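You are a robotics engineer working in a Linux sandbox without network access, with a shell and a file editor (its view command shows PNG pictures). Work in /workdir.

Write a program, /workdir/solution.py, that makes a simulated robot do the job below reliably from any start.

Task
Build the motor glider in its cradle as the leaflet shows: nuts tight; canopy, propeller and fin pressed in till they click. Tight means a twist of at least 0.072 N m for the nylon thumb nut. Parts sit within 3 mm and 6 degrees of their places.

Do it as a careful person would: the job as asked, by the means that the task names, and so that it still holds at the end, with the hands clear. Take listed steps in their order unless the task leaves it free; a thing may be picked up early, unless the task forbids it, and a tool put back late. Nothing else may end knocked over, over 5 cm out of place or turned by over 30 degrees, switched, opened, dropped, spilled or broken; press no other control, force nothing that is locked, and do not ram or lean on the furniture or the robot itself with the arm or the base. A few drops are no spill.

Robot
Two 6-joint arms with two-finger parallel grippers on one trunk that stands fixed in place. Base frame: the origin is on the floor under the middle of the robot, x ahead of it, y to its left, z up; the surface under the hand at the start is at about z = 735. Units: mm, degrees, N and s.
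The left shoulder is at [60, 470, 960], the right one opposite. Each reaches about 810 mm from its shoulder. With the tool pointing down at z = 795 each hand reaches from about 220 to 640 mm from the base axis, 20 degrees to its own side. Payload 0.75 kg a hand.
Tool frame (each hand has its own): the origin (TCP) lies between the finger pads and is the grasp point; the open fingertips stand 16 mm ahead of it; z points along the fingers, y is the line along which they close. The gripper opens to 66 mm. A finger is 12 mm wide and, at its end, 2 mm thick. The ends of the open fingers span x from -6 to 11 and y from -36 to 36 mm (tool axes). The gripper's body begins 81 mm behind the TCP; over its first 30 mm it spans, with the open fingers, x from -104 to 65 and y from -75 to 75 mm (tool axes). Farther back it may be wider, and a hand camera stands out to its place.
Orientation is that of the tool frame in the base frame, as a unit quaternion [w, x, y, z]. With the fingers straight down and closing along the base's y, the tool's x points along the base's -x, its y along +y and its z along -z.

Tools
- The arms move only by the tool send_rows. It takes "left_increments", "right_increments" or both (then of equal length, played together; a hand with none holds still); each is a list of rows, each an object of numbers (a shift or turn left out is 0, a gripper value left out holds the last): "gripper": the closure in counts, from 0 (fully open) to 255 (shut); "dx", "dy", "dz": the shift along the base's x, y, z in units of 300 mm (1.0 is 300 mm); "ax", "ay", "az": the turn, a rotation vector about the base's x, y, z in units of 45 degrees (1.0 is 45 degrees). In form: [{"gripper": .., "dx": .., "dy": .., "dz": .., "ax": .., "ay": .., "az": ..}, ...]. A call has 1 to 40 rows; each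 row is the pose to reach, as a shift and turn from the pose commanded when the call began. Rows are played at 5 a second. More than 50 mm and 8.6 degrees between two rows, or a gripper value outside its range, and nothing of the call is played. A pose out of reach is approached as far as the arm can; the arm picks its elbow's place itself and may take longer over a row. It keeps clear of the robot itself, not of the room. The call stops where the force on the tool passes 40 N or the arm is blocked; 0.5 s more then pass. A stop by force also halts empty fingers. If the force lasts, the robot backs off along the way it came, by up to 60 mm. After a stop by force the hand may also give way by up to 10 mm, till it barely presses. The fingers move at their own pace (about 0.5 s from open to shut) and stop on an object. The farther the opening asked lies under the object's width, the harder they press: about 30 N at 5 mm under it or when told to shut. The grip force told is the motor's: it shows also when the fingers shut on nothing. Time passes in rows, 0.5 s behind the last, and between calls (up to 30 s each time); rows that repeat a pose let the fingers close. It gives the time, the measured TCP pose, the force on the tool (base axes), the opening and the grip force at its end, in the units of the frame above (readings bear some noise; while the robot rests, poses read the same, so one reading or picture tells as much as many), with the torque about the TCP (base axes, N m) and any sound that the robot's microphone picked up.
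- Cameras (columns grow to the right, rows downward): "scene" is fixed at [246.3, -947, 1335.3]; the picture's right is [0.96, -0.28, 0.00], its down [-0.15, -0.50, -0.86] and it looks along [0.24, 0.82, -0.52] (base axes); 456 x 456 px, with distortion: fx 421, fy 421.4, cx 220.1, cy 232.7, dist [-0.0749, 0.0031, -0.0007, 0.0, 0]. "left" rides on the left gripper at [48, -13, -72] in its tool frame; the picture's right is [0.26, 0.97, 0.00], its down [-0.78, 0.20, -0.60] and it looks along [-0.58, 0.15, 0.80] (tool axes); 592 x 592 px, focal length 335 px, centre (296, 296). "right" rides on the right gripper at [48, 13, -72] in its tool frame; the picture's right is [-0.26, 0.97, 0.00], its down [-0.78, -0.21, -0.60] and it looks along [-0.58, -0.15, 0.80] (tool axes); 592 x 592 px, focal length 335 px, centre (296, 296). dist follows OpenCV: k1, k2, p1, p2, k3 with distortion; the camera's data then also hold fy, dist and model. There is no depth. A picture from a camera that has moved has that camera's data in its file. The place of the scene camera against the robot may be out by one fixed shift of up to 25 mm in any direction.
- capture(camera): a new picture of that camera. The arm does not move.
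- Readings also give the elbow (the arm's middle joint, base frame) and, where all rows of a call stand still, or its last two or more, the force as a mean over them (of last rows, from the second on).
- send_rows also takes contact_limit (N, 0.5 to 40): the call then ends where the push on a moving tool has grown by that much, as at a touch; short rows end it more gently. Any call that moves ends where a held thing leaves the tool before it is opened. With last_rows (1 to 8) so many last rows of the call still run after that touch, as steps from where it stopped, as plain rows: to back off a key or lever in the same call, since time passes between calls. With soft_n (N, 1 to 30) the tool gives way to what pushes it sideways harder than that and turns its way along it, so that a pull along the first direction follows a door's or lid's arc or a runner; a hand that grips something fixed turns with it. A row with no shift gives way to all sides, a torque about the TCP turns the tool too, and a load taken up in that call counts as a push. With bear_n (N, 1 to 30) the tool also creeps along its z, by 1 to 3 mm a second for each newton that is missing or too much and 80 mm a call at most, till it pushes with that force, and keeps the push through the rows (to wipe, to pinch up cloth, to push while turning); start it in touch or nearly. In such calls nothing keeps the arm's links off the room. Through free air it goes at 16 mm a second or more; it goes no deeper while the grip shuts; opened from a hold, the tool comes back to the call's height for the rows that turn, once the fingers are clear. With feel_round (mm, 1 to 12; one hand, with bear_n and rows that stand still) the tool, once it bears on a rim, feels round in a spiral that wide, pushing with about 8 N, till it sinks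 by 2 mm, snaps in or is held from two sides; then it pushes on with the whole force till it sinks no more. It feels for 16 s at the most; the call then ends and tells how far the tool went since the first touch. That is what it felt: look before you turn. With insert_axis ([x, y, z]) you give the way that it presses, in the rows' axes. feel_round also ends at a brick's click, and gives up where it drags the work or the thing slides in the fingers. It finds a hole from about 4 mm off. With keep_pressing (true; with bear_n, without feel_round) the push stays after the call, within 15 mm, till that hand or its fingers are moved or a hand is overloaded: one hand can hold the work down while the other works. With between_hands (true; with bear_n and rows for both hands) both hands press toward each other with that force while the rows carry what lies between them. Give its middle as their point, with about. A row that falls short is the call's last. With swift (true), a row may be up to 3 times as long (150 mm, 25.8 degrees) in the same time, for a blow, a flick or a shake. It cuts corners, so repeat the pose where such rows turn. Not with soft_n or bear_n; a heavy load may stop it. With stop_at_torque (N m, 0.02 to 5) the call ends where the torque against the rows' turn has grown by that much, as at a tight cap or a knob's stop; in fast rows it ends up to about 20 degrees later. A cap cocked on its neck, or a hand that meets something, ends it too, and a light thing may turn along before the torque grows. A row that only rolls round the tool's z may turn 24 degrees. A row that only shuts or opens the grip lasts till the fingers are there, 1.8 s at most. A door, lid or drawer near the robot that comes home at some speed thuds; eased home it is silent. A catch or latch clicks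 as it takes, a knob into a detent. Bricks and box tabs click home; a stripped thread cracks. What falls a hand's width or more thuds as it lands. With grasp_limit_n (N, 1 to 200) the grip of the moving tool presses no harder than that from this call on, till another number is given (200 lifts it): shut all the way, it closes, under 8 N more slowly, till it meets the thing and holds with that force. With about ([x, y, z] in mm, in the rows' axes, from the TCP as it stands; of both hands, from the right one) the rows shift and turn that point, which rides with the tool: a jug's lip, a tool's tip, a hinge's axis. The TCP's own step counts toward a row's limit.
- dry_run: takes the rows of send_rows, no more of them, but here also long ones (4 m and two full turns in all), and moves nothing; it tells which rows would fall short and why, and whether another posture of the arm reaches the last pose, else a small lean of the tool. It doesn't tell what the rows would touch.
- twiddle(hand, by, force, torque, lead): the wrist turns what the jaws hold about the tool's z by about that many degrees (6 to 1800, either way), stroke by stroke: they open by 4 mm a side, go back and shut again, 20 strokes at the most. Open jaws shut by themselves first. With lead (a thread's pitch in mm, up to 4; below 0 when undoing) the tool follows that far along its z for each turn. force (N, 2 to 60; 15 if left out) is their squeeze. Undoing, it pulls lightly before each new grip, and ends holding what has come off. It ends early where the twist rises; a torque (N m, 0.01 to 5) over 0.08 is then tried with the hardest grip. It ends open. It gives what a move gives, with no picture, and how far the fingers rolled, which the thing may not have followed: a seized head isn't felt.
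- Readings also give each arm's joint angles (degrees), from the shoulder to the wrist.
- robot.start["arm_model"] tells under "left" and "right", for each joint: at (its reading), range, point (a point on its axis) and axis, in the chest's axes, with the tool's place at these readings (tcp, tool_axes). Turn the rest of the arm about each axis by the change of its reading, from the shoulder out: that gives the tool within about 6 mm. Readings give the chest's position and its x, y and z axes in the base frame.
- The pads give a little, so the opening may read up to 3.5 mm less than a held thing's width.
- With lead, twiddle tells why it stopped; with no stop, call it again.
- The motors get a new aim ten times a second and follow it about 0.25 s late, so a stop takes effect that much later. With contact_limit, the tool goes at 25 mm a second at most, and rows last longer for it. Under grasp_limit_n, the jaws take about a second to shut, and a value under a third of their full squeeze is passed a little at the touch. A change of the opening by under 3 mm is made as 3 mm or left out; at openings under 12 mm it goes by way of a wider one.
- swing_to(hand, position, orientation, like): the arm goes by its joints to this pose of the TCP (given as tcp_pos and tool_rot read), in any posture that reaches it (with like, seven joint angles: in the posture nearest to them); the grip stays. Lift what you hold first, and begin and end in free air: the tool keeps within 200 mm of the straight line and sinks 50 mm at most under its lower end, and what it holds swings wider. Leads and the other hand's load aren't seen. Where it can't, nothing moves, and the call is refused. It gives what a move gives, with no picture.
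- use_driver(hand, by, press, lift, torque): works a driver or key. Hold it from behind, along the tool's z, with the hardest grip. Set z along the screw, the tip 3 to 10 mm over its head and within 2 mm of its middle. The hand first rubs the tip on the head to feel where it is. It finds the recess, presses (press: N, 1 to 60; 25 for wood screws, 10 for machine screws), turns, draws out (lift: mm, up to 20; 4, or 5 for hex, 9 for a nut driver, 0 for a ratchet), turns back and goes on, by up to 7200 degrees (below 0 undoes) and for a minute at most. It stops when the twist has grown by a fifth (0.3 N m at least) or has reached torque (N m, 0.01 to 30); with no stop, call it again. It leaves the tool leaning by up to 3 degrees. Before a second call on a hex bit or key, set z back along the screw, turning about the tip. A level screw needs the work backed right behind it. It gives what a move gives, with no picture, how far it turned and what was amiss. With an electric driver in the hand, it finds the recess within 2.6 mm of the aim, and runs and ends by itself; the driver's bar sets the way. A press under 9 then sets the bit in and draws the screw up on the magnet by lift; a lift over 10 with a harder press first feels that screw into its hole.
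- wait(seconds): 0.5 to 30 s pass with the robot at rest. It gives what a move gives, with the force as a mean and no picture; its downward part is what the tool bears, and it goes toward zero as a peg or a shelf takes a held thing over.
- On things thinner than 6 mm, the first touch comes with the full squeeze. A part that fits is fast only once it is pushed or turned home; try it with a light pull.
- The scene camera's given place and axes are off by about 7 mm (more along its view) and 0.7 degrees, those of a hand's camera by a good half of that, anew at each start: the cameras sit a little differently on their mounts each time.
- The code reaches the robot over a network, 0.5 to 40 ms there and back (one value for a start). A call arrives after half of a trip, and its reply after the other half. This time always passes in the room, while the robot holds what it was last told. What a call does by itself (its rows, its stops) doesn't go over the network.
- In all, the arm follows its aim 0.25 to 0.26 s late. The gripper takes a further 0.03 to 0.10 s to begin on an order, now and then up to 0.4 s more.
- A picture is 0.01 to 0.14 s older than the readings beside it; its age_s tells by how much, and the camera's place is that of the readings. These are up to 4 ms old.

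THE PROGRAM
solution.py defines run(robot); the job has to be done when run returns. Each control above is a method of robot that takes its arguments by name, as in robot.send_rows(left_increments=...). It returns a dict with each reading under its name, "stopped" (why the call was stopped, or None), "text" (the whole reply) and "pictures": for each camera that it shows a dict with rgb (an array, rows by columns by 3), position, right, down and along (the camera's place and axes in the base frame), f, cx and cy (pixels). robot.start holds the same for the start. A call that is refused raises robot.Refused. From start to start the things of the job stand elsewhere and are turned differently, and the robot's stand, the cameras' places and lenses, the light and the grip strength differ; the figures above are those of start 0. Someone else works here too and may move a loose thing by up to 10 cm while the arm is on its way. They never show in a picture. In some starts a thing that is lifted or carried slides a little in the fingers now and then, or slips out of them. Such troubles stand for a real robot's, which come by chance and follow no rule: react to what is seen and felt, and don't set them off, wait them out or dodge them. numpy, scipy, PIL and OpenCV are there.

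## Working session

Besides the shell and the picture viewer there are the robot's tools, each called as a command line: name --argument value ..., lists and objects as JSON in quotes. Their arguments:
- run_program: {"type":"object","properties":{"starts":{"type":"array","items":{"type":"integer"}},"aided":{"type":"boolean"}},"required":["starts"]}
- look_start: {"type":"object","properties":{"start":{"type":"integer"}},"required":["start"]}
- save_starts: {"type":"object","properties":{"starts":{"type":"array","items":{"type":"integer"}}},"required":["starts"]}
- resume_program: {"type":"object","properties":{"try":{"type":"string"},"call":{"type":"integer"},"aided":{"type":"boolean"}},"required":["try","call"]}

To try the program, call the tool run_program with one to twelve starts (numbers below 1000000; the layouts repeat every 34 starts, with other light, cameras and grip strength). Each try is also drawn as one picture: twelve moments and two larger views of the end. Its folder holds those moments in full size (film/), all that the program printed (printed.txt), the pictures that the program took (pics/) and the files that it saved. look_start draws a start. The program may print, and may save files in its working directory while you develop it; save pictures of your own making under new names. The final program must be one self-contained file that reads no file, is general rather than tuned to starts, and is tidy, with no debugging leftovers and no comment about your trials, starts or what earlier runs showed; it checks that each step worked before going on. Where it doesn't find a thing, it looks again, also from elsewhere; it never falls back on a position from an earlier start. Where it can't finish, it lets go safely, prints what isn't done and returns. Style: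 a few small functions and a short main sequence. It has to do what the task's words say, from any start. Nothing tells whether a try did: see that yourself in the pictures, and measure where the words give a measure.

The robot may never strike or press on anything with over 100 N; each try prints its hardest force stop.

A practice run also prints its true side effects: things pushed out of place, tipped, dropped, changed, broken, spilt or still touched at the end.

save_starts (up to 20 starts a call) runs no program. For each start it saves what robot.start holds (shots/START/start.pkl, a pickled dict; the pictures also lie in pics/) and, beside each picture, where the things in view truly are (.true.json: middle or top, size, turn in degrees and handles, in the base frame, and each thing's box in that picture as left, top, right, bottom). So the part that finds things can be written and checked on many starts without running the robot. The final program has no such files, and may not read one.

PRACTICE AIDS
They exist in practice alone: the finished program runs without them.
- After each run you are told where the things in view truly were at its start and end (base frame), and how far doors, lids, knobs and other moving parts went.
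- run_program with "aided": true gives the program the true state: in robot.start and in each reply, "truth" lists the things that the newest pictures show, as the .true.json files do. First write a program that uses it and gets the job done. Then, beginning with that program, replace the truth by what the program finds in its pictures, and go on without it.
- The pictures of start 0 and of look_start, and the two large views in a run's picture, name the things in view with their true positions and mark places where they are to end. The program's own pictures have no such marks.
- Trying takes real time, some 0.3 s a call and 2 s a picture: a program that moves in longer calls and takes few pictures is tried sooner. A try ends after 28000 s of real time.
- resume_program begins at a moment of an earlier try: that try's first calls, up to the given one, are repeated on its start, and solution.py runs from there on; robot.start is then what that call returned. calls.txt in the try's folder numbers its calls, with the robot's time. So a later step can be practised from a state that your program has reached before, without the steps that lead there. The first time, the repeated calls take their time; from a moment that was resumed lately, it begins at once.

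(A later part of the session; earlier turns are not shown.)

run_program --starts '[102,108,122,37,42,59,43,44,45,46,68]' --aided true

```text
start 102: the program ran to its end; ended at 101 s after 75 calls; force stops 0; side effects: none; picture: runs/044_start102/film.png
truly, at the start (base frame, mm): slim battery middle [461.0, 189.0, 757.0], turned 68.0 degrees; glider receiver middle [589.0, 348.0, 757.0], turned 80.0 degrees; tail servo middle [394.0, -507.0, 760.0], turned 123.0 degrees; tail servo middle [346.0, -396.0, 760.0], turned 98.0 degrees; glider wing middle [340.0, -70.0, 769.0], turned 0.0 degrees; glider tailplane middle [475.0, -354.0, 759.0], turned -90.0 degrees; glider canopy middle [532.0, -7.0, 759.0], turned -123.0 degrees; nylon thumb nut middle [519.0, -125.0, 753.0], turned 34.0 degrees; nylon thumb nut middle [557.0, -115.0, 753.0], turned -164.0 degrees; glider fin middle [555.0, -458.0, 789.0], turned -90.0 degrees; glider propeller middle [457.0, 311.0, 768.0], turned -180.0 degrees; glider fuselage middle [470.0, -74.0, 815.0], turned -90.0 degrees; blue project board middle [455.0, -70.0, 771.0], turned -90.0 degrees
truly, at the end (base frame, mm): glider receiver middle [589.0, 348.0, 757.0], turned 80.0 degrees; tail servo middle [394.0, -507.0, 760.0], turned 123.0 degrees; tail servo middle [346.0, -396.0, 760.0], turned 98.0 degrees; glider wing middle [340.0, -70.0, 769.0], turned 0.0 degrees; glider tailplane middle [475.0, -355.0, 759.0], turned -90.0 degrees; glider canopy middle [532.0, -7.0, 759.0], turned -123.0 degrees; nylon thumb nut middle [519.0, -125.0, 753.0], turned 34.0 degrees; nylon thumb nut middle [557.0, -115.0, 753.0], turned -164.0 degrees; glider fin middle [555.0, -458.0, 789.0], turned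 -90.0 degrees; glider propeller middle [455.0, 309.0, 768.0], turned 179.0 degrees; glider fuselage middle [470.0, -74.0, 815.0], turned -90.0 degrees; blue project board middle [455.0, -70.0, 771.0], turned -90.0 degrees; carbon arm middle [199.0, 634.0, 952.0], turned 3.0 degrees; racing drone middle [408.0, 731.0, 963.0], turned -2.0 degrees

start 108: the program ran to its end; ended at 108 s after 77 calls; force stops 0; side effects: none; picture: runs/044_start108/film.png
truly, at the start (base frame, mm): slim battery middle [423.0, 212.0, 757.0], turned -67.0 degrees; glider receiver middle [529.0, 69.0, 757.0], turned -49.0 degrees; tail servo middle [407.0, -199.0, 760.0], turned -68.0 degrees; tail servo middle [312.0, -448.0, 760.0], turned 48.0 degrees; glider wing middle [340.0, -70.0, 769.0], turned 0.0 degrees; glider tailplane middle [475.0, -354.0, 759.0], turned -90.0 degrees; glider canopy middle [519.0, 189.0, 759.0], turned 94.0 degrees; nylon thumb nut middle [557.0, 301.0, 753.0], turned -88.0 degrees; glider fin middle [555.0, -458.0, 789.0], turned -90.0 degrees; glider propeller middle [457.0, 311.0, 768.0], turned -180.0 degrees; glider fuselage middle [470.0, -74.0, 815.0], turned -90.0 degrees; blue project board middle [455.0, -70.0, 771.0], turned -90.0 degrees
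truly, at the end (base frame, mm): slim battery middle [423.0, 212.0, 757.0], turned -67.0 degrees; glider receiver middle [529.0, 69.0, 757.0], turned -49.0 degrees; tail servo middle [407.0, -199.0, 760.0], turned -68.0 degrees; tail servo middle [312.0, -448.0, 760.0], turned 48.0 degrees; glider wing middle [340.0, -70.0, 769.0], turned 0.0 degrees; glider tailplane middle [475.0, -354.0, 759.0], turned -90.0 degrees; glider canopy middle [521.0, 188.0, 759.0], turned 91.0 degrees; nylon thumb nut middle [557.0, 301.0, 753.0], turned -88.0 degrees; glider fin middle [555.0, -458.0, 789.0], turned -90.0 degrees; glider propeller middle [485.0, 239.0, 761.0], turned 75.0 degrees; glider fuselage middle [470.0, -74.0, 815.0], turned -90.0 degrees; blue project board middle [455.0, -70.0, 771.0], turned -90.0 degrees

start 122: the program ran to its end; ended at 109 s after 74 calls; force stops 0; side effects: none; picture: runs/044_start122/film.png
truly, at the start (base frame, mm): slim battery middle [444.0, 194.0, 757.0], turned -66.0 degrees; glider receiver middle [674.0, 330.0, 742.0], turned 93.0 degrees; tail servo middle [423.0, -212.0, 760.0], turned -149.0 degrees; tail servo middle [453.0, -532.0, 748.0], turned 101.0 degrees; glider wing middle [340.0, -70.0, 769.0], turned 0.0 degrees; glider tailplane middle [475.0, -354.0, 759.0], turned -90.0 degrees; glider canopy middle [542.0, 21.0, 759.0], turned 105.0 degrees; nylon thumb nut middle [532.0, 232.0, 753.0], turned -156.0 degrees; glider fin middle [555.0, -458.0, 789.0], turned -90.0 degrees; glider propeller middle [457.0, 311.0, 768.0], turned -180.0 degrees; glider fuselage middle [470.0, -74.0, 815.0], turned -90.0 degrees; blue project board middle [455.0, -70.0, 771.0], turned -90.0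 degrees
truly, at the end (base frame, mm): slim battery middle [444.0, 194.0, 757.0], turned -66.0 degrees; glider receiver middle [674.0, 330.0, 742.0], turned 93.0 degrees; tail servo middle [423.0, -212.0, 760.0], turned -149.0 degrees; tail servo middle [453.0, -532.0, 748.0], turned 101.0 degrees; glider wing middle [340.0, -70.0, 769.0], turned 0.0 degrees; glider tailplane middle [475.0, -355.0, 759.0], turned -90.0 degrees; glider canopy middle [542.0, 21.0, 759.0], turned 105.0 degrees; nylon thumb nut middle [545.0, -538.0, 742.0], turned 180.0 degrees; glider fin middle [555.0, -458.0, 789.0], turned -90.0 degrees; glider propeller middle [456.0, 303.0, 768.0], turned 178.0 degrees; glider fuselage middle [470.0, -74.0, 815.0], turned -90.0 degrees; blue project board middle [455.0, -70.0, 771.0], turned -90.0 degrees

start 37: the program crashed; ended at 291 s after 117 calls; force stops 0; side effects: gl nut1 is still touched; picture: runs/044_start37/film.png
truly, at the start (base frame, mm): slim battery middle [534.0, 296.0, 757.0], turned -26.0 degrees; glider receiver middle [701.0, 365.0, 757.0], turned 109.0 degrees; tail servo middle [535.0, -372.0, 760.0], turned -40.0 degrees; tail servo middle [522.0, -201.0, 760.0], turned 33.0 degrees; glider wing middle [440.0, -20.0, 769.0], turned 0.0 degrees; glider tailplane middle [575.0, -304.0, 759.0], turned -90.0 degrees; glider canopy middle [594.0, 207.0, 759.0], turned -170.0 degrees; nylon thumb nut middle [636.0, 384.0, 753.0], turned 153.0 degrees; nylon thumb nut middle [639.0, -74.0, 753.0], turned -139.0 degrees; glider fin middle [655.0, -408.0, 789.0], turned -90.0 degrees; glider propeller middle [557.0, 361.0, 768.0], turned -180.0 degrees; glider fuselage middle [570.0, -24.0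, 815.0], turned -90.0 degrees; blue project board middle [555.0, -20.0, 771.0], turned -90.0 degrees
truly, at the end (base frame, mm): slim battery middle [383.0, 296.0, 757.0], turned -24.0 degrees; glider receiver middle [547.0, 372.0, 757.0], turned 111.0 degrees; tail servo middle [412.0, -371.0, 760.0], turned -37.0 degrees; tail servo middle [391.0, -200.0, 760.0], turned 35.0 degrees; glider wing middle [429.0, 10.0, 837.0], turned -86.0 degrees; glider tailplane middle [448.0, -302.0, 759.0], turned -88.0 degrees; glider canopy middle [446.0, 210.0, 759.0], turned -167.0 degrees; nylon thumb nut middle [482.0, 388.0, 753.0], turned 155.0 degrees; nylon thumb nut middle [429.0, 31.0, 842.0], turned 178.0 degrees; glider fin middle [527.0, -402.0, 789.0], turned -88.0 degrees; glider propeller middle [401.0, 362.0, 768.0], turned -178.0 degrees; glider fuselage middle [430.0, -22.0, 815.0], turned -88.0 degrees; blue project board middle [415.0, -19.0, 771.0], turned -88.0 degrees
Traceback (most recent call last):
  File "/workdir/dev/x12.py", line 47, in run
    try: install(B,B.parts[i])
         ~~~~~~~^^^^^^^^^^^^^^
  File "/workdir/src/i_main.py", line 53, in install
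    tighten(bench, part)
    ~~~~~~~^^^^^^^^^^^^^
  File "/workdir/src/h_job.py", line 339, in tighten
    roll(arm, 5 * [0, -23, -46, -68, -68, -46, -23, 0], 5 * (4 * [22] + 4 * [12 if firm else 13.6]))
    ~~~~^^^^^^^^^^^^^^^^^^^^^^^^^^^^^^^^^^^^^^^^^^^^^^^^^^^^^^^^^^^^^^^^^^^^^^^^^^^^^^^^^^^^^^^^^^^^
  File "/workdir/src/h_job.py", line 306, in roll
    arm.step([np.r_[0, 0, 0, turn * axis] for turn in turns], gaps)
    ~~~~~~~~^^^^^^^^^^^^^^^^^^^^^^^^^^^^^^^^^^^^^^^^^^^^^^^^^^^^^^^
  File "/workdir/src/d_arm.py", line 192, in step
    return self.step(rest[done:], None if gap is None else gaps[done:]) if done < len(rest) else reply
           ~~~~~~~~~^^^^^^^^^^^^^^^^^^^^^^^^^^^^^^^^^^^^^^^^^^^^^^^^^^^
  File "/workdir/src/d_arm.py", line 185, in step
    reply = self.read(self.robot.send_rows(**{self.side + '_increments': rows}, **options))
                      ~~~~~~~~~~~~~~~~~~~~^^^^^^^^^^^^^^^^^^^^^^^^^^^^^^^^^^^^^^^^^^^^^^^^
  File "/workdir/dev/harness.py", line 21, in call
    r=getattr(s.r,name)(**k);S['n']+=1;S['t']=r.get('time',S['t']);s.keep(r)
Refused: row 1 steps farther than a row can; nothing moved

start 42: the program ran to its end; ended at 157 s after 80 calls; force stops 0; side effects: none; picture: runs/044_start42/film.png
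truly, at the start (base frame, mm): slim battery middle [451.0, 350.0, 757.0], turned 102.0 degrees; glider receiver middle [698.0, 555.0, 742.0], turned -173.0 degrees; tail servo middle [400.0, -295.0, 760.0], turned 62.0 degrees; tail servo middle [454.0, -257.0, 760.0], turned -4.0 degrees; glider wing middle [440.0, 80.0, 769.0], turned 0.0 degrees; glider tailplane middle [575.0, -204.0, 759.0], turned -90.0 degrees; glider canopy middle [613.0, 357.0, 759.0], turned 25.0 degrees; nylon thumb nut middle [712.0, 438.0, 753.0], turned 104.0 degrees; nylon thumb nut middle [626.0, -274.0, 753.0], turned 19.0 degrees; glider fin middle [655.0, -308.0, 789.0], turned -90.0 degrees; glider propeller middle [557.0, 461.0, 768.0], turned -180.0 degrees; glider fuselage middle [570.0, 76.0, 815.0], turned -90.0 degrees; blue project board middle [555.0, 80.0, 771.0], turned -90.0 degrees
truly, at the end (base frame, mm): tail servo middle [253.0, -292.0, 760.0], turned 60.0 degrees; tail servo middle [308.0, -256.0, 760.0], turned -6.0 degrees; glider wing middle [434.0, 108.0, 837.0], turned -93.0 degrees; glider tailplane middle [430.0, -208.0, 759.0], turned -92.0 degrees; glider canopy middle [489.0, 352.0, 759.0], turned 23.0 degrees; nylon thumb nut middle [433.0, 117.0, 842.0], turned -15.0 degrees; nylon thumb nut middle [479.0, -279.0, 753.0], turned 17.0 degrees; glider fin middle [501.0, -314.0, 789.0], turned -92.0 degrees; glider propeller middle [434.0, 457.0, 768.0], turned 178.0 degrees; glider fuselage middle [433.0, 75.0, 815.0], turned -92.0 degrees; blue project board middle [419.0, 78.0, 771.0], turned -92.0 degrees
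TROUBLE stopped in row 10 (left hand): the held thing left the tool; the commanded pose is now the measured one

start 59: the program crashed; ended at 238 s after 111 calls; force stops 0; side effects: gl nut1 is still touched; picture: runs/044_start59/film.png
truly, at the start (base frame, mm): slim battery middle [544.0, 502.0, 743.0], turned -172.0 degrees; glider receiver middle [615.0, 274.0, 757.0], turned -17.0 degrees; tail servo middle [531.0, -351.0, 760.0], turned 90.0 degrees; tail servo middle [515.0, -139.0, 760.0], turned 35.0 degrees; glider wing middle [440.0, 30.0, 769.0], turned 0.0 degrees; glider tailplane middle [575.0, -254.0, 759.0], turned -90.0 degrees; glider canopy middle [721.0, 460.0, 759.0], turned 71.0 degrees; nylon thumb nut middle [590.0, 313.0, 753.0], turned 108.0 degrees; nylon thumb nut middle [615.0, -189.0, 753.0], turned -13.0 degrees; glider fin middle [655.0, -358.0, 789.0], turned -90.0 degrees; glider propeller middle [557.0, 411.0, 768.0], turned -180.0 degrees; glider fuselage middle [570.0, 26.0, 815.0], turned -90.0 degrees; blue project board middle [555.0, 30.0, 771.0], turned -90.0 degrees
truly, at the end (base frame, mm): slim battery middle [544.0, 502.0, 743.0], turned -172.0 degrees; tail servo middle [384.0, -353.0, 760.0], turned 88.0 degrees; tail servo middle [374.0, -140.0, 760.0], turned 34.0 degrees; glider wing middle [435.0, 55.0, 837.0], turned -91.0 degrees; glider tailplane middle [431.0, -258.0, 759.0], turned -92.0 degrees; glider canopy middle [599.0, 452.0, 759.0], turned 69.0 degrees; nylon thumb nut middle [429.0, 83.0, 842.0], turned 57.0 degrees; glider fin middle [502.0, -363.0, 789.0], turned -92.0 degrees; glider propeller middle [432.0, 407.0, 768.0], turned 178.0 degrees; glider fuselage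 middle [434.0, 23.0, 815.0], turned -92.0 degrees; blue project board middle [418.0, 28.0, 771.0], turned -92.0 degrees
Traceback (most recent call last):
  File "/workdir/dev/x12.py", line 47, in run
    try: install(B,B.parts[i])
         ~~~~~~~^^^^^^^^^^^^^^
  File "/workdir/src/i_main.py", line 53, in install
    tighten(bench, part)
    ~~~~~~~^^^^^^^^^^^^^
  File "/workdir/src/h_job.py", line 339, in tighten
    roll(arm, 5 * [0, -23, -46, -68, -68, -46, -23, 0], 5 * (4 * [22] + 4 * [12 if firm else 13.6]))
    ~~~~^^^^^^^^^^^^^^^^^^^^^^^^^^^^^^^^^^^^^^^^^^^^^^^^^^^^^^^^^^^^^^^^^^^^^^^^^^^^^^^^^^^^^^^^^^^^
  File "/workdir/src/h_job.py", line 306, in roll
    arm.step([np.r_[0, 0, 0, turn * axis] for turn in turns], gaps)
    ~~~~~~~~^^^^^^^^^^^^^^^^^^^^^^^^^^^^^^^^^^^^^^^^^^^^^^^^^^^^^^^
  File "/workdir/src/d_arm.py", line 192, in step
    return self.step(rest[done:], None if gap is None else gaps[done:]) if done < len(rest) else reply
           ~~~~~~~~~^^^^^^^^^^^^^^^^^^^^^^^^^^^^^^^^^^^^^^^^^^^^^^^^^^^
  File "/workdir/src/d_arm.py", line 192, in step
    return self.step(rest[done:], None if gap is None else gaps[done:]) if done < len(rest) else reply
           ~~~~~~~~~^^^^^^^^^^^^^^^^^^^^^^^^^^^^^^^^^^^^^^^^^^^^^^^^^^^
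  File "/workdir/src/d_arm.py", line 185, in step
    reply = self.read(self.robot.send_rows(**{self.side + '_increments': rows}, **options))
                      ~~~~~~~~~~~~~~~~~~~~^^^^^^^^^^^^^^^^^^^^^^^^^^^^^^^^^^^^^^^^^^^^^^^^
  File "/workdir/dev/harness.py", line 21, in call
    r=getattr(s.r,name)(**k);S['n']+=1;S['t']=r.get('time',S['t']);s.keep(r)
Refused: row 1 steps farther than a row can; nothing moved

start 43: the program crashed; ended at 258 s after 111 calls; force stops 0; side effects: gl nut0 is still touched; picture: runs/044_start43/film.png
truly, at the start (base frame, mm): slim battery middle [597.0, 455.0, 743.0], turned -17.0 degrees; glider receiver middle [696.0, 355.0, 757.0], turned -113.0 degrees; tail servo middle [462.0, -399.0, 760.0], turned 143.0 degrees; tail servo middle [490.0, -442.0, 760.0], turned -14.0 degrees; glider wing middle [440.0, -20.0, 769.0], turned 0.0 degrees; glider tailplane middle [575.0, -304.0, 759.0], turned -90.0 degrees; glider canopy middle [593.0, 262.0, 759.0], turned -83.0 degrees; nylon thumb nut middle [664.0, 77.0, 753.0], turned -147.0 degrees; nylon thumb nut middle [631.0, -64.0, 753.0], turned -79.0 degrees; glider fin middle [655.0, -408.0, 789.0], turned -90.0 degrees; glider propeller middle [557.0, 361.0, 768.0], turned -180.0 degrees; glider fuselage middle [570.0, -24.0, 815.0], turned -90.0 degrees; blue project board middle [555.0, -20.0, 771.0], turned -90.0 degrees
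truly, at the end (base frame, mm): slim battery middle [597.0, 456.0, 743.0], turned -14.0 degrees; tail servo middle [353.0, -400.0, 760.0], turned 145.0 degrees; tail servo middle [383.0, -442.0, 760.0], turned -11.0 degrees; glider wing middle [443.0, 11.0, 837.0], turned -87.0 degrees; glider tailplane middle [461.0, -301.0, 759.0], turned -88.0 degrees; glider canopy middle [457.0, 265.0, 759.0], turned -81.0 degrees; nylon thumb nut middle [445.0, -12.0, 843.0], turned 11.0 degrees; nylon thumb nut middle [508.0, -59.0, 753.0], turned -77.0 degrees; glider fin middle [544.0, -401.0, 789.0], turned -88.0 degrees; glider propeller middle [415.0, 362.0, 768.0], turned -178.0 degrees; glider fuselage middle [444.0, -21.0, 815.0], turned -88.0 degrees; blue project board middle [428.0, -18.0, 771.0], turned -88.0 degrees; carbon arm middle [299.0, 684.0, 952.0], turned 3.0 degrees; racing drone middle [508.0, 781.0, 963.0], turned -2.0 degrees; drone prop middle [163.0, 718.0, 953.0], turned 8.0 degrees
Traceback (most recent call last):
  File "/workdir/dev/x12.py", line 47, in run
    try: install(B,B.parts[i])
         ~~~~~~~^^^^^^^^^^^^^^
  File "/workdir/src/i_main.py", line 53, in install
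    tighten(bench, part)
    ~~~~~~~^^^^^^^^^^^^^
  File "/workdir/src/h_job.py", line 339, in tighten
    roll(arm, 5 * [0, -23, -46, -68, -68, -46, -23, 0], 5 * (4 * [22] + 4 * [12 if firm else 13.6]))
    ~~~~^^^^^^^^^^^^^^^^^^^^^^^^^^^^^^^^^^^^^^^^^^^^^^^^^^^^^^^^^^^^^^^^^^^^^^^^^^^^^^^^^^^^^^^^^^^^
  File "/workdir/src/h_job.py", line 306, in roll
    arm.step([np.r_[0, 0, 0, turn * axis] for turn in turns], gaps)
    ~~~~~~~~^^^^^^^^^^^^^^^^^^^^^^^^^^^^^^^^^^^^^^^^^^^^^^^^^^^^^^^
  File "/workdir/src/d_arm.py", line 192, in step
    return self.step(rest[done:], None if gap is None else gaps[done:]) if done < len(rest) else reply
           ~~~~~~~~~^^^^^^^^^^^^^^^^^^^^^^^^^^^^^^^^^^^^^^^^^^^^^^^^^^^
  File "/workdir/src/d_arm.py", line 185, in step
    reply = self.read(self.robot.send_rows(**{self.side + '_increments': rows}, **options))
                      ~~~~~~~~~~~~~~~~~~~~^^^^^^^^^^^^^^^^^^^^^^^^^^^^^^^^^^^^^^^^^^^^^^^^
  File "/workdir/dev/harness.py", line 21, in call
    r=getattr(s.r,name)(**k);S['n']+=1;S['t']=r.get('time',S['t']);s.keep(r)
Refused: row 1 steps farther than a row can; nothing moved

start 44: the program ran to its end; ended at 370 s after 141 calls; force stops 0; side effects: none; picture: runs/044_start44/film.png
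truly, at the start (base frame, mm): slim battery middle [567.0, 444.0, 752.0], turned -47.0 degrees; glider receiver middle [741.0, 389.0, 757.0], turned 52.0 degrees; tail servo middle [476.0, -374.0, 760.0], turned -159.0 degrees; tail servo middle [420.0, -430.0, 760.0], turned -71.0 degrees; glider wing middle [440.0, -20.0, 769.0], turned 0.0 degrees; glider tailplane middle [575.0, -304.0, 759.0], turned -90.0 degrees; glider canopy middle [632.0, 199.0, 759.0], turned 115.0 degrees; nylon thumb nut middle [650.0, -78.0, 753.0], turned -159.0 degrees; glider fin middle [655.0, -408.0, 789.0], turned -90.0 degrees; glider propeller middle [557.0, 361.0, 768.0], turned -180.0 degrees; glider fuselage middle [570.0, -24.0, 815.0], turned -90.0 degrees; blue project board middle [555.0, -20.0, 771.0], turned -90.0 degrees
truly, at the end (base frame, mm): glider receiver middle [596.0, 399.0, 757.0], turned 55.0 degrees; tail servo middle [361.0, -373.0, 760.0], turned -157.0 degrees; tail servo middle [306.0, -430.0, 760.0], turned -68.0 degrees; glider wing middle [436.0, 12.0, 837.0], turned -86.0 degrees; glider tailplane middle [456.0, -299.0, 759.0], turned -88.0 degrees; glider canopy middle [494.0, 205.0, 759.0], turned 117.0 degrees; nylon thumb nut middle [435.0, 34.0, 842.0], turned -85.0 degrees; glider fin middle [538.0, -400.0, 789.0], turned -88.0 degrees; glider propeller middle [410.0, 363.0, 768.0], turned -178.0 degrees; glider fuselage middle [437.0, -20.0, 815.0], turned -88.0 degrees; blue project board middle [422.0, -16.0, 771.0], turned -88.0 degrees
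TROUBLE the nut is not tight

start 45: the program ran to its end; ended at 233 s after 129 calls; force stops 0; side effects: none; picture: runs/044_start45/film.png
truly, at the start (base frame, mm): slim battery middle [466.0, 348.0, 757.0], turned 122.0 degrees; glider receiver middle [643.0, 236.0, 757.0], turned 51.0 degrees; tail servo middle [459.0, -469.0, 760.0], turned -128.0 degrees; tail servo middle [438.0, -335.0, 760.0], turned -105.0 degrees; glider wing middle [440.0, -20.0, 769.0], turned 0.0 degrees; glider tailplane middle [575.0, -304.0, 759.0], turned -90.0 degrees; glider canopy middle [749.0, 373.0, 759.0], turned -164.0 degrees; nylon thumb nut middle [725.0, -430.0, 753.0], turned 57.0 degrees; glider fin middle [655.0, -408.0, 789.0], turned -90.0 degrees; glider propeller middle [557.0, 361.0, 768.0], turned -180.0 degrees; carbon arm middle [299.0, 684.0, 952.0], turned 3.0 degrees; racing drone middle [508.0, 781.0, 963.0], turned -2.0 degrees; drone prop middle [696.0, 709.0, 953.0], turned -7.0 degrees
truly, at the end (base frame, mm): slim battery middle [461.0, 352.0, 757.0], turned 124.0 degrees; tail servo middle [480.0, -465.0, 760.0], turned -125.0 degrees; tail servo middle [455.0, -332.0, 760.0], turned -103.0 degrees; glider wing middle [446.0, -18.0, 769.0], turned 2.0 degrees; glider tailplane middle [580.0, -189.0, 813.0], turned -88.0 degrees; glider canopy middle [742.0, 385.0, 759.0], turned -163.0 degrees; nylon thumb nut middle [653.0, 294.0, 753.0], turned 55.0 degrees; nylon thumb nut middle [745.0, -417.0, 753.0], turned 59.0 degrees; glider fin middle [672.0, -398.0, 789.0], turned -88.0 degrees; glider propeller middle [568.0, 197.0, 803.0], turned -178.0 degrees; glider fuselage middle [575.0, -18.0, 815.0],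 turned -88.0 degrees; blue project board middle [559.0, -14.0, 771.0], turned -88.0 degrees; carbon arm middle [299.0, 684.0, 952.0], turned 3.0 degrees

start 46: the program ran to its end; ended at 240 s after 132 calls; force stops 0; side effects: none; picture: runs/044_start46/film.png
truly, at the start (base frame, mm): slim battery middle [570.0, 227.0, 757.0], turned 99.0 degrees; glider receiver middle [644.0, 411.0, 757.0], turned -14.0 degrees; tail servo middle [519.0, -136.0, 760.0], turned -105.0 degrees; tail servo middle [473.0, -438.0, 760.0], turned -106.0 degrees; glider wing middle [440.0, -20.0, 769.0], turned 0.0 degrees; glider tailplane middle [575.0, -304.0, 759.0], turned -90.0 degrees; glider canopy middle [651.0, 158.0, 759.0], turned 92.0 degrees; nylon thumb nut middle [703.0, 398.0, 753.0], turned 34.0 degrees; glider fin middle [655.0, -408.0, 789.0], turned -90.0 degrees; glider propeller middle [557.0, 361.0, 768.0], turned -180.0 degrees; glider fuselage middle [570.0, -24.0, 815.0], turned -90.0 degrees; blue project board middle [555.0, -20.0, 771.0], turned -90.0 degrees
truly, at the end (base frame, mm): slim battery middle [561.0, 237.0, 757.0], turned 102.0 degrees; glider receiver middle [625.0, 424.0, 757.0], turned -11.0 degrees; tail servo middle [527.0, -128.0, 760.0], turned -103.0 degrees; tail servo middle [495.0, -431.0, 760.0], turned -103.0 degrees; glider wing middle [442.0, -16.0, 769.0], turned 3.0 degrees; glider tailplane middle [578.0, -185.0, 813.0], turned -88.0 degrees; glider canopy middle [645.0, 172.0, 759.0], turned 95.0 degrees; nylon thumb nut middle [685.0, 414.0, 753.0], turned 37.0 degrees; nylon thumb nut middle [615.0, -50.0, 753.0], turned 59.0 degrees; glider fin middle [669.0, -393.0, 789.0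], turned -87.0 degrees; glider propeller middle [562.0, 200.0, 803.0], turned -178.0 degrees; glider fuselage middle [571.0, -14.0, 815.0], turned -88.0 degrees; blue project board middle [556.0, -11.0, 771.0], turned -87.0 degrees

start 68: the program ran to its end; ended at 273 s after 134 calls; force stops 0; side effects: none; picture: runs/044_start68/film.png
truly, at the start (base frame, mm): slim battery middle [461.0, 189.0, 757.0], turned 68.0 degrees; glider receiver middle [589.0, 348.0, 757.0], turned 80.0 degrees; tail servo middle [394.0, -507.0, 760.0], turned 123.0 degrees; tail servo middle [346.0, -396.0, 760.0], turned 98.0 degrees; glider wing middle [340.0, -70.0, 769.0], turned 0.0 degrees; glider tailplane middle [475.0, -354.0, 759.0], turned -90.0 degrees; glider canopy middle [532.0, -7.0, 759.0], turned -123.0 degrees; nylon thumb nut middle [557.0, -115.0, 753.0], turned -164.0 degrees; glider fin middle [555.0, -458.0, 789.0], turned -90.0 degrees; glider propeller middle [457.0, 311.0, 768.0], turned -180.0 degrees; glider fuselage middle [470.0, -74.0, 815.0], turned -90.0 degrees; blue project board middle [455.0, -70.0, 771.0], turned -90.0 degrees
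truly, at the end (base frame, mm): slim battery middle [493.0, 205.0, 757.0], turned 62.0 degrees; glider receiver middle [637.0, 351.0, 757.0], turned 75.0 degrees; tail servo middle [365.0, -482.0, 760.0], turned 118.0 degrees; tail servo middle [326.0, -367.0, 760.0], turned 93.0 degrees; glider wing middle [348.0, -42.0, 769.0], turned -5.0 degrees; glider tailplane middle [459.0, -337.0, 759.0], turned -95.0 degrees; glider canopy middle [484.0, 69.0, 823.0], turned -93.0 degrees; glider fin middle [521.0, -446.0, 789.0], turned -95.0 degrees; glider propeller middle [492.0, 323.0, 768.0], turned 175.0 degrees; glider fuselage middle [472.0, -57.0, 815.0], turned -95.0 degrees; blue project board middle [457.0, -52.0, 771.0], turned -95.0 degrees; carbon arm middle [199.0, 634.0, 952.0], turned 3.0 degrees
```

```bash
cd /workdir; for s in 102 108 122; do echo == $s; grep -E "ROLL|VARIANT" runs/044_start$s/log.txt | cut -d' ' -f4- | cut -c1-110; done
```

```text
== 102
VARIANT 16 -1 -5 48 200 [-0.15 -0.09 -0.99] 0.22513175092327872 1.79
ROLL before 8.70 [ 2. 381. 21.] [ 0. 42.]
ROLL arrived 8.70 [ 2. 381. 21.] [ 0. 42.]
ROLL gripped 24.5 27.7 10.40 [ 1. 380. 21.] [-1. 44.]
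ROLL left 13.30 [ 1. 380. 21.] [-4. 46.]
VARIANT 16 -1 -5 48 5 [-0.15 -0.09 -0.99] 0.22489867866054272 1.79
ROLL before 13.30 [ 1. 380. 21.] [-4. 46.]
ROLL arrived 13.30 [ 1. 380. 21.] [-4. 46.]
ROLL gripped 25.2 5.2 14.40 [ -1. 380. 21.] [-5. 47.]
ROLL hard 24.5 14.40 [ 0. 380. 21.] [-5. 47.]
ROLL left 15.00 [ 0. 380. 21.] [-6. 47.]
VARIANT 19 -1 -15 48 200 [-0.14 -0.26 -0.96] 0.2208083141791337 6.10
ROLL before 15.00 [ 0. 380. 21.] [-6. 47.]
ROLL arrived 15.00 [ 0. 380. 21.] [-6. 47.]
ROLL gripped 24.1 28.5 13.30 [ 0. 379. 21.] [-4. 46.]
ROLL left 15.00 [ 0. 379. 21.] [-6. 47.]
VARIANT 16 -1 -20 34 200 [-0.14 -0.34 -0.93] 0.2224029734440144 3.44
ROLL before 15.00 [ 0. 379. 21.] [-6. 47.]
ROLL arrived 15.00 [ 0. 379. 21.] [-6. 47.]
ROLL gripped 24.1 28.2 16.20 [ 0. 379. 21.] [-6. 49.]
ROLL left 15.00 [ 0. 379. 21.] [-6. 47.]
== 108
VARIANT 19 -1 -15 48 5 [-0.14 -0.26 -0.96] 0.22317426753909902 6.10
ROLL before 20.50 [ 30. 309. 14.] [-17. 45.]
ROLL arrived 20.50 [ 30. 309. 14.] [-17. 45.]
ROLL gripped 0.0 0.0 20.50 [ 30. 309. 14.] [-17. 45.]
ROLL hard 0.0 20.50 [ 30. 309. 14.] [-17. 45.]
ROLL left 20.50 [ 30. 309. 14.] [-17. 45.]
VARIANT 16 -4 -15 48 200 [-0.14 -0.26 -0.96] 0.22615758693227844 3.27
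ROLL before 20.50 [ 30. 309. 14.] [-17. 45.]
ROLL arrived 20.50 [ 30. 309. 14.] [-17. 45.]
ROLL gripped 0.0 22.1 20.50 [ 30. 309. 14.] [-17. 45.]
ROLL left 20.50 [ 30. 309. 14.] [-17. 45.]
VARIANT 16 0 -15 48 200 [-0.14 -0.26 -0.96] 0.2237170744973404 3.04
ROLL before 20.50 [ 30. 309. 14.] [-17. 45.]
ROLL arrived 20.50 [ 30. 309. 14.] [-17. 45.]
ROLL gripped 0.0 21.3 20.50 [ 30. 309. 14.] [-17. 45.]
ROLL left 20.50 [ 30. 309. 14.] [-17. 45.]
VARIANT 16 -1 -5 48 200 [-0.15 -0.09 -0.99] 0.22746967161134388 1.79
ROLL before 20.50 [ 30. 309. 14.] [-17. 45.]
ROLL arrived 20.50 [ 30. 309. 14.] [-17. 45.]
ROLL gripped 0.0 21.4 20.50 [ 30. 309. 14.] [-17. 45.]
ROLL left 20.50 [ 30. 309. 14.] [-17. 45.]
== 122
VARIANT 16 -1 -25 48 200 [-0.13 -0.42 -0.9 ] 0.2289660142266 3.78
ROLL before 8.70 [ 2. 381. 21.] [ 0. 42.]
ROLL arrived 8.70 [ 2. 381. 21.] [ 0. 42.]
ROLL gripped 24.7 25.1 8.70 [ 2. 380. 21.] [ 0. 42.]
ROLL left 7.60 [ 2. 380. 21.] [ 1. 41.]
VARIANT 16 -1 15 48 200 [-0.14 0.26 -0.96] 0.26462900977318027 -0.11
ROLL before 7.60 [ 2. 380. 21.] [ 1. 41.]
ROLL arrived 6.50 [ 2. 380. 21.] [ 2. 40.]
ROLL gripped 24.0 25.4 6.50 [ 4. 377. 23.] [ 4. 42.]
ROLL left 15.00 [ 1. 376. 21.] [-6. 47.]
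VARIANT 16 -1 -5 48 200 [-0.15 -0.09 -0.99] 0.22942077446929318 1.79
ROLL before 15.00 [ 1. 376. 21.] [-6. 47.]
ROLL arrived 15.00 [ 1. 376. 21.] [-6. 47.]
ROLL gripped 24.2 24.4 15.60 [ 1. 375. 21.] [-6. 48.]
ROLL left 15.00 [ 1. 375. 21.] [-6. 47.]
VARIANT 20 -1 -5 48 200 [-0.15 -0.09 -0.99] 0.22815145881599125 5.38
ROLL before 15.00 [ 1. 375. 21.] [-6. 47.]
ROLL arrived 15.00 [ 1. 375. 21.] [-6. 47.]
ROLL gripped 21.8 25.1 15.60 [ 2. 374. 23.] [-4. 50.]
ROLL left 15.00 [ 1. 373. 21.] [-6. 47.]
```

```bash
cd /workdir; W=175 dev/lg 044_start44 | grep -v -E "TRUTH|squares|no grid" | tail -n +14 | sed 's/the commanded pose.*//'
```

```text
51 v17 board [([425.58, -15.94, 748.64]), ([415.32, -14.74, 747.67])] [(2.1797304915403353), (2.4247127011984095)]
52 v17 CHECKPOINT pulled 52
52 v17 {'name': 'blue project board', 'centre': [422.0, -16.0, 771.0], 'size': [900.0, 390.0, 72.0], 'yaw': -88.0, 'tilt': 0, 'foot_top_z': [735.0, 807.0]}
53 v17 PLAN wing right 8 True 10.00 10.00 [15. 28. 80.]
56 v18 measure wing 222 222 [-2.02 2.06 -0.15 0.02 0.06 0.95]
57 v18 rehearsed [-1.49 -0.65 1.9 0.4 -0.23 -0.33]
58 v19 measure wing 207 207 [-0.02 -0.1 0.1 0.02 0.01 0.03]
59 v19 arrived [-1.32 -0.7 0.15 -0.33 0.43 -0.04] [-1.6 -2.6 1.1]
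61 v19 gripped 31.00 3.50 32 [-0.08 0.09 -0.83] [-1.5 -2.5 0.9]
62 v20 load wing [(137, 142)] [ 0.23 0.2 -0.17 -0.07 0.4 -0.59]
65 v21 load wing [(103, 142), (104, 141)] [-0.07 0.09 0.15 -0.05 0.26 -0.04]
65 v21 glider 118 120 [ 0.5 -0.11 0.09 -0.01 -0.24 0.06]
65 v21 offset 56.79 [2.05 2.05 0. ] [-2.56 -0.56 -0.01]
66 v21 rehearsed [ 0.29 3.42 4.27 0.47 -0.54 -0.59]
67 v21 rehearsed [ 0.88 -1.25 0.07 -0.23 0.01 -0.14]
68 v22 load wing [(116, 144)] [-0.03 -0. 0.06 0.02 -0.25 0.03]
68 v22 glider 144 148 [ 0.61 -0.04 0.05 -0.01 -0.28 0.02]
68 v22 offset 27.09 [ 0.71 -1.28 0. ] [-0.47 0.12 -0.01]
68 v22 CHECKPOINT over8 68
69 v22 peck 0.54 [0.23 0.48 0. ] [-0.4 0.3 0.1]
70 v23 load wing [(112, 139)] [ 0.11 0.03 0.19 -0.49 3.12 0.34]
70 v23 glider 160 162 [ 0.63 0.29 0.48 0.06 -0.35 0.01]
70 v23 offset 14.74 [0.45 0.21 0. ] [ 3.19 -0.36 -0.44]
71 v23 push 2 0.58 [-0.38 -2.14 0. ] [-2.3 -1.6 5.4]
73 v23 TR [('fuselage', [15.9, -4.6, 67.0], (0.0), 0, [35.0, 99.0]), ('wing', [16.0, 27.5, 95.0], (0.0), 8, [76.0, 113.0])]
76 v24 TR [('fuselage', [15.9, -4.6, 66.0], (0.0), 0, [34.0, 99.0]), ('wing', [16.0, 28.5, 88.0], (0.0), 1, [74.0, 101.0])]
77 v25 pinch [15.54 -7.15 81.06] 54.50
79 v25 TR [('fuselage', [15.9, -4.6, 68.0], (0.0), 0, [36.0, 100.0]), ('wing', [16.0, 28.5, 90.0], (0.0), 0, [80.0, 100.0])]
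80 v26 glider 173 177 [ 0.37 -0.51 0.13 -0.01 -0.06 0.06]
80 v26 seated wing [(123, 156), (123, 156)] [-0.13 0.14 -0.04 0.6 0.08 -0.15]
80 v26 CHECKPOINT done8 80
81 v26 PLAN nut right 46 True 20.00 20.03 [15.34 49.49 93.13]
83 v27 measure nut 39 40 [-0.36 -0.51 0.01 -0.01 0. 0.62]
84 v27 rehearsed [ 1.18 2.43 3.63 0.23 -0.38 -0.26]
85 v27 rehearsed [-0.74 -1.04 -1.54 -0.06 0.12 -0.15]
86 v28 measure nut 60 60 [-0.08 0.02 0.07 0.02 -0.01 -0.09]
87 v28 arrived [ 0.29 0.19 0.41 -0.01 -0.03 -0.08] [-2.3 -1.8 1.2]
89 v28 gripped 14.20 27.00 15.50 [0.73 0.59 0.42] [-0.6 0.2 1.7]
90 v29 load nut [(46, 46)] [-0.23 0.15 -0.74 0.14 -0.13 -0.24]
93 v30 load nut [(46, 46)] [ 0.05 0.05 -0.06 -0. -1.08 0. ]
93 v30 glider 262 309 [ 0.18 -0.45 -0.05 -0.06 -0.15 -0. ]
93 v30 offset 48.04 [7.71 2.14 0. ] [ 1.65 -1.46 -0.14]
94 v30 rehearsed [-2.79 1.68 7.13 0.71 -0.6 0.13]
95 v30 rehearsed [-0.47 -0.11 0.3 -0.17 0.2 -0.06]
96 v31 load nut [(47, 48)] [-0.1 -0.05 0.01 0.01 -0.67 -0. ]
96 v31 glider 234 275 [ 0.27 -0.43 0.06 -0.06 -0.01 -0.01]
96 v31 offset 13.87 [-0.45 -0.46 0. ] [ 0.2 -0.4 -0.07]
96 v31 CHECKPOINT over9 96
97 v31 peck 0.82 [ 0.11 -0.49 0. ] [-0.8 -0.6 3.4]
98 v32 load nut [(48, 48)] [-0.09 0.01 0.04 0.01 -0.4 -0. ]
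98 v32 glider 169 204 [ 0.45 -0.19 0.17 -0.04 -0.28 0.01]
98 v32 offset 0.67 [-0.03 -0.57 0. ] [ 0.18 -0.02 0.01]
99 v32 push 2 0.68 [ 0.22 -0.38 0. ] [-2.7 -4. 6. ]
101 v32 TR [('fuselage', [15.9, -3.6, 68.0], (0.0), 1, [36.0, 100.0]), ('nut', [16.7, 49.4, 99.0], (-65.0), 1, [93.0, 105.0]), ('nut', [23.8, 51.2, 146.0], (-62.0), 2, [139.0,
104 v33 TR [('fuselage', [15.9, -3.6, 68.0], (0.0), 0, [36.0, 100.0]), ('nut', [15.7, 49.5, 99.0], (-65.0), 0, [93.0, 105.0]), ('nut', [23.8, 51.2, 146.0], (-62.0), 2, [139.0,
105 v34 pinch [17.2 49.5 98.5] 38.00
107 v34 TR [('fuselage', [15.9, -3.6, 68.0], (0.0), 0, [36.0, 100.0]), ('nut', [15.7, 49.5, 99.0], (-65.0), 0, [93.0, 105.0]), ('nut', [23.8, 51.2, 146.0], (-62.0), 2, [139.0,
108 v35 glider 190 227 [ 0.62 0.29 0.06 -0.08 0.09 -0.03]
108 v35 seated nut [(54, 57), (54, 57)] [ 0.07 -0.3 0.1 0.12 -0.06 0.02]
108 v35 CHECKPOINT on9 108
111 v36 glider 252 272 [ 0.35 0.51 0.04 -0.04 0. -0.09]
112 v36 rehearsed [ 5.18 -0.23 6.09 -0.57 -0.67 0.21]
113 v36 rehearsed [ 0.93 -0.09 -0.01 -0.15 -0.11 0.11]
114 v36 arrived [-1.04 0.21 0.49 0.1 0.15 0.1 ] [ 0.7 -0.5 1.1]
116 v36 strokes 14.90 1.30 [14.54 53.2 90.49] [ 3.3 -3.2 3.7] [ 0.05 -0.11 0.02]
117 v36 strokes 14.90 2.80 [14.11 54.33 88.89] [ 4.7 -2.8 3.3] [ 0.07 -0.03 0.05]
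118 v36 strokes 14.90 2.40 [14.57 53.6 89.48] [ 2.8 -1.7 0.6] [ 0.01 -0.01 0.04]
119 v36 strokes 14.90 2.80 [14.49 54.11 88.69] [ 3.8 -3.6 2.3] [ 0.05 -0.03 0.04]
120 v36 strokes 14.90 2.50 [14.21 54.24 88.79] [ 3.1 -2.4 1.4] [ 0.06 -0.02 0.06]
121 v36 strokes 14.90 2.40 [14.26 52.95 91.59] [ 3.6 -2.6 3.1] [ 0.03 -0.02 0.05]
122 v36 strokes 14.90 2.30 [14.36 52.94 88.98] [ 3.8 -3.7 1.8] [ 0.06 -0.06 0.06]
123 v36 strokes 14.90 2.60 [14.58 54.39 89.28] [ 2. -1.3 1.2] [ 0.01 -0.01 0.04]
124 v36 strokes 14.90 2.50 [14.67 53.61 89.89] [ 4.1 -3.3 2.7] [ 0.04 -0.02 0.02]
127 v36 twist [(0.04923782865140458), (0.05027726497195865)] 14.20 15.30
129 v36 strokes 15.50 4.10 [15.27 55.45 90.27] [ 2.3 -1.6 4. ] [ 0.02 -0.02 0.01]
132 v36 twist [(0.06701776094191961), (0.0407110542466739)] 13.50 12.90
134 v36 strokes 14.90 4.30 [14.59 56.74 89.75] [ 0. 1.1 -0.3] [0.06 0.02 0.02]
137 v36 twist [(0.04772830141171842), (0.11915645529213048)] 13.90 13.60
139 v36 !! stopped in row 40 (left hand): the held thing left the tool; 
139 v36 strokes 10.60 26.80 [16.23 61.65 91.66] [-2.5 2. 1.4] [-0.12 -0.02 0.01]
141 v36 TROUBLE the nut is not tight
141 v36 TROUBLE the nut is not tight
```

```bash
cd /workdir; for s in 37 59 43; do echo == $s; W=150 dev/lg 044_start$s | grep -v -E "TRUTH|squares|no grid" | sed -n '/CHECKPOINT on/,$p' | sed 's/the commanded pose.*//'; done; echo == 42;  W=170 dev/lg 044_start42 22 | grep -v TRUTH| sed 's/the commanded pose.*//'
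```

```text
== 37
95 v32 CHECKPOINT on9 95
98 v33 glider 263 283 [ 0.58 0.34 -0.09 -0.09 -0.07 -0.18]
99 v33 rehearsed [ 4.48 -0.36 7.09 -0.82 -0.87 0.52]
100 v33 rehearsed [0.72 0.15 1. 0.15 0.2 0.01]
101 v33 arrived [-0.49 0.07 -0.13 -0.14 -0.17 0.02] [ 1.2 -0.4 1.7]
103 v33 strokes 14.80 3.30 [14.96 53.58 88.95] [ 1.3 -1.4 0.9] [ 0. -0.08 0.03]
104 v33 strokes 14.80 2.80 [14.45 52. 89.15] [ 5.6 -4. 2. ] [ 0.03 -0.07 0.04]
105 v33 strokes 15.00 3.40 [14.33 52.62 90.46] [ 3.2 -2.6 2. ] [ 0.08 -0.03 0. ]
106 v33 strokes 14.80 2.50 [14.89 52.9 89.85] [ 3.1 -2.5 3.6] [ 0.06 -0.01 0.02]
107 v33 strokes 14.80 2.90 [14.17 52.9 89.45] [ 1.7 -0.6 0.4] [-0.02 -0.01 0.04]
108 v33 strokes 14.80 2.20 [14.93 52.79 90.36] [ 1.7 -2.5 1.6] [0.11 0. 0.04]
109 v33 strokes 14.80 2.50 [14.11 53.01 88.75] [ 4.5 -3.3 2.5] [ 0.06 -0.05 0.02]
110 v33 strokes 14.80 2.90 [15.1 53.07 89.95] [ 3.4 -3.4 1.8] [0.03 0. 0.06]
111 v33 strokes 14.80 2.40 [13.55 52.97 89.26] [ 2. -0.7 0.5] [ 0.03 -0.05 0.03]
114 v33 twist [(0.03932083735394553), (0.05141541888404899)] 14.00 18.40
116 v33 !! stopped in row 8 (left hand): the held thing left the tool; 
== 59
97 v30 CHECKPOINT on9 97
100 v31 glider 51 270 [ 0.08 2.25 -0. -0. -0.03 0.03]
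101 v31 rehearsed [ 5.18 -0.26 7.54 -0.7 -0.82 0.25]
102 v31 rehearsed [-1.16 1.53 -2.98 0.33 0.27 0.14]
103 v31 rehearsed [ 1.58 -0.11 1.46 -0.31 -0.12 -0.34]
104 v31 arrived [ 0.06 -1.26 2.26 -0.15 -0.04 0.19] [ 0.5 -0.2 2.3]
105 v31 arrived [-0.21 0.06 -0.96 0. 0.02 0.21] [1. 0.2 0.7]
107 v31 strokes 15.10 7.10 [11.86 55.49 91.04] [-1.1 0.5 0. ] [-0.03 -0.03 0.01]
108 v31 strokes 15.30 9.70 [11.88 54.84 90.02] [0.7 1. 2.4] [ 0.06 -0.02 0.02]
109 v31 !! stopped in row 8 (left hand): the held thing left the tool; 
110 v31 !! stopped in row 33 (left hand): the held thing left the tool; 
== 43
94 v31 CHECKPOINT on10 94
97 v32 glider 200 237 [-0.23 -0.74 0.14 -0.05 0.55 -0.18]
98 v32 rehearsed [ 0.21 0.9 4.33 0.55 -0.58 -0.29]
99 v32 rehearsed [ 1.03 0.35 3.71 0.06 -0.34 0.29]
100 v32 rehearsed [ 0.06 0.02 0.5 0.18 -0.01 -0.14]
101 v32 arrived [-0.73 -0.21 -1.24 -0.18 0.43 0. ] [ 0.2 -0.3 1.3]
103 v32 strokes 14.90 3.50 [13.7 4.76 90.2 ] [3.2 5.2 3.7] [-0.02 0. 0.05]
104 v32 strokes 15.20 5.10 [14.21 4.31 91.27] [3. 4.9 3.6] [-0.07 0.05 0.08]
105 v32 strokes 14.90 3.70 [13.82 3.78 91.44] [1.5 3.6 2.6] [-0.04 0.01 0.04]
106 v32 strokes 14.90 4.00 [13.34 4.47 89.97] [2.3 4.8 1.5] [-0.09 0.04 0.02]
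107 v32 strokes 15.20 3.80 [14.04 3.99 91.77] [1.7 3.6 3. ] [-0.08 0.02 0.06]
108 v32 !! stopped in row 32 (right hand): the held thing left the tool; 
109 v32 strokes 14.90 3.50 [14.72 5.12 93.35] [ 0.1 0.3 -1. ] [ 0.03 -0.07 0.06]
110 v32 !! stopped in row 24 (right hand): the held thing left the tool; 
== 42
60 v19 pinch [14.08 -5.53 81.35] 39.60
62 v19 TR [('fuselage', [14.1, -2.5, 68.0], (0.0), 0, [36.0, 100.0]), ('wing', [13.9, 30.5, 90.0], (-1.0), 0, [80.0, 100.0])]
63 v20 glider 225 227 [-0.78 1.32 0.27 0.02 0.09 -0.02]
63 v20 seated wing [(138, 202), (139, 204)] [-0.16 0.2 0.09 0.4 1.23 -0.02]
63 v20 CHECKPOINT done8 63
64 v20 PLAN nut left 55 True 0.00 0.09 [14.22 7.32 93.27]
67 v21 measure nut 59 60 [ 0.16 0.97 -0. -0.02 0. 1.43]
68 v21 rehearsed [-0.57 1.78 6.03 -0.07 -0.28 -0.36]
69 v21 rehearsed [ 1.07 0.44 1.14 -0.09 -0.28 0.14]
70 v22 measure nut 62 62 [-0.02 0. 0.03 -0.01 0. -1.07]
71 v22 arrived [-2.17 -0.08 -2.53 0.09 0.6 -0.1 ] [-2.3 -0.2 0.9]
72 v22 arrived [ 1. -0.13 1.05 -0.08 -0.05 -0.24] [-1.6 -0.1 0.2]
74 v22 gripped 13.80 29.90 15.50 [ 1.25 -1.25 0.98] [-0.9 0.5 3.9]
75 v23 load nut [(42, 42)] [-0.36 -0.13 -0.04 -0.78 -0.02 -0.48]
78 v24 load nut [(43, 43)] [-0.04 -0.01 0.22 -0.01 -0.42 -0. ]
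78 v24 glider 256 328 [-0.92 1.79 0. -0.04 -0.13 -0.01]
78 v24 offset 33.24 [2.74 0.19 0. ] [ 0.55 0.68 -0.18]
79 v24 rehearsed [ 5.45 -0.12 15.9 -1.37 -1.3 0.21]
80 v24 !! stopped in row 10 (left hand): the held thing left the tool; 
80 v24 TROUBLE stopped in row 10 (left hand): the held thing left the tool; 
80 v24 TROUBLE stopped in row 10 (left hand): the held thing left the tool; 
```

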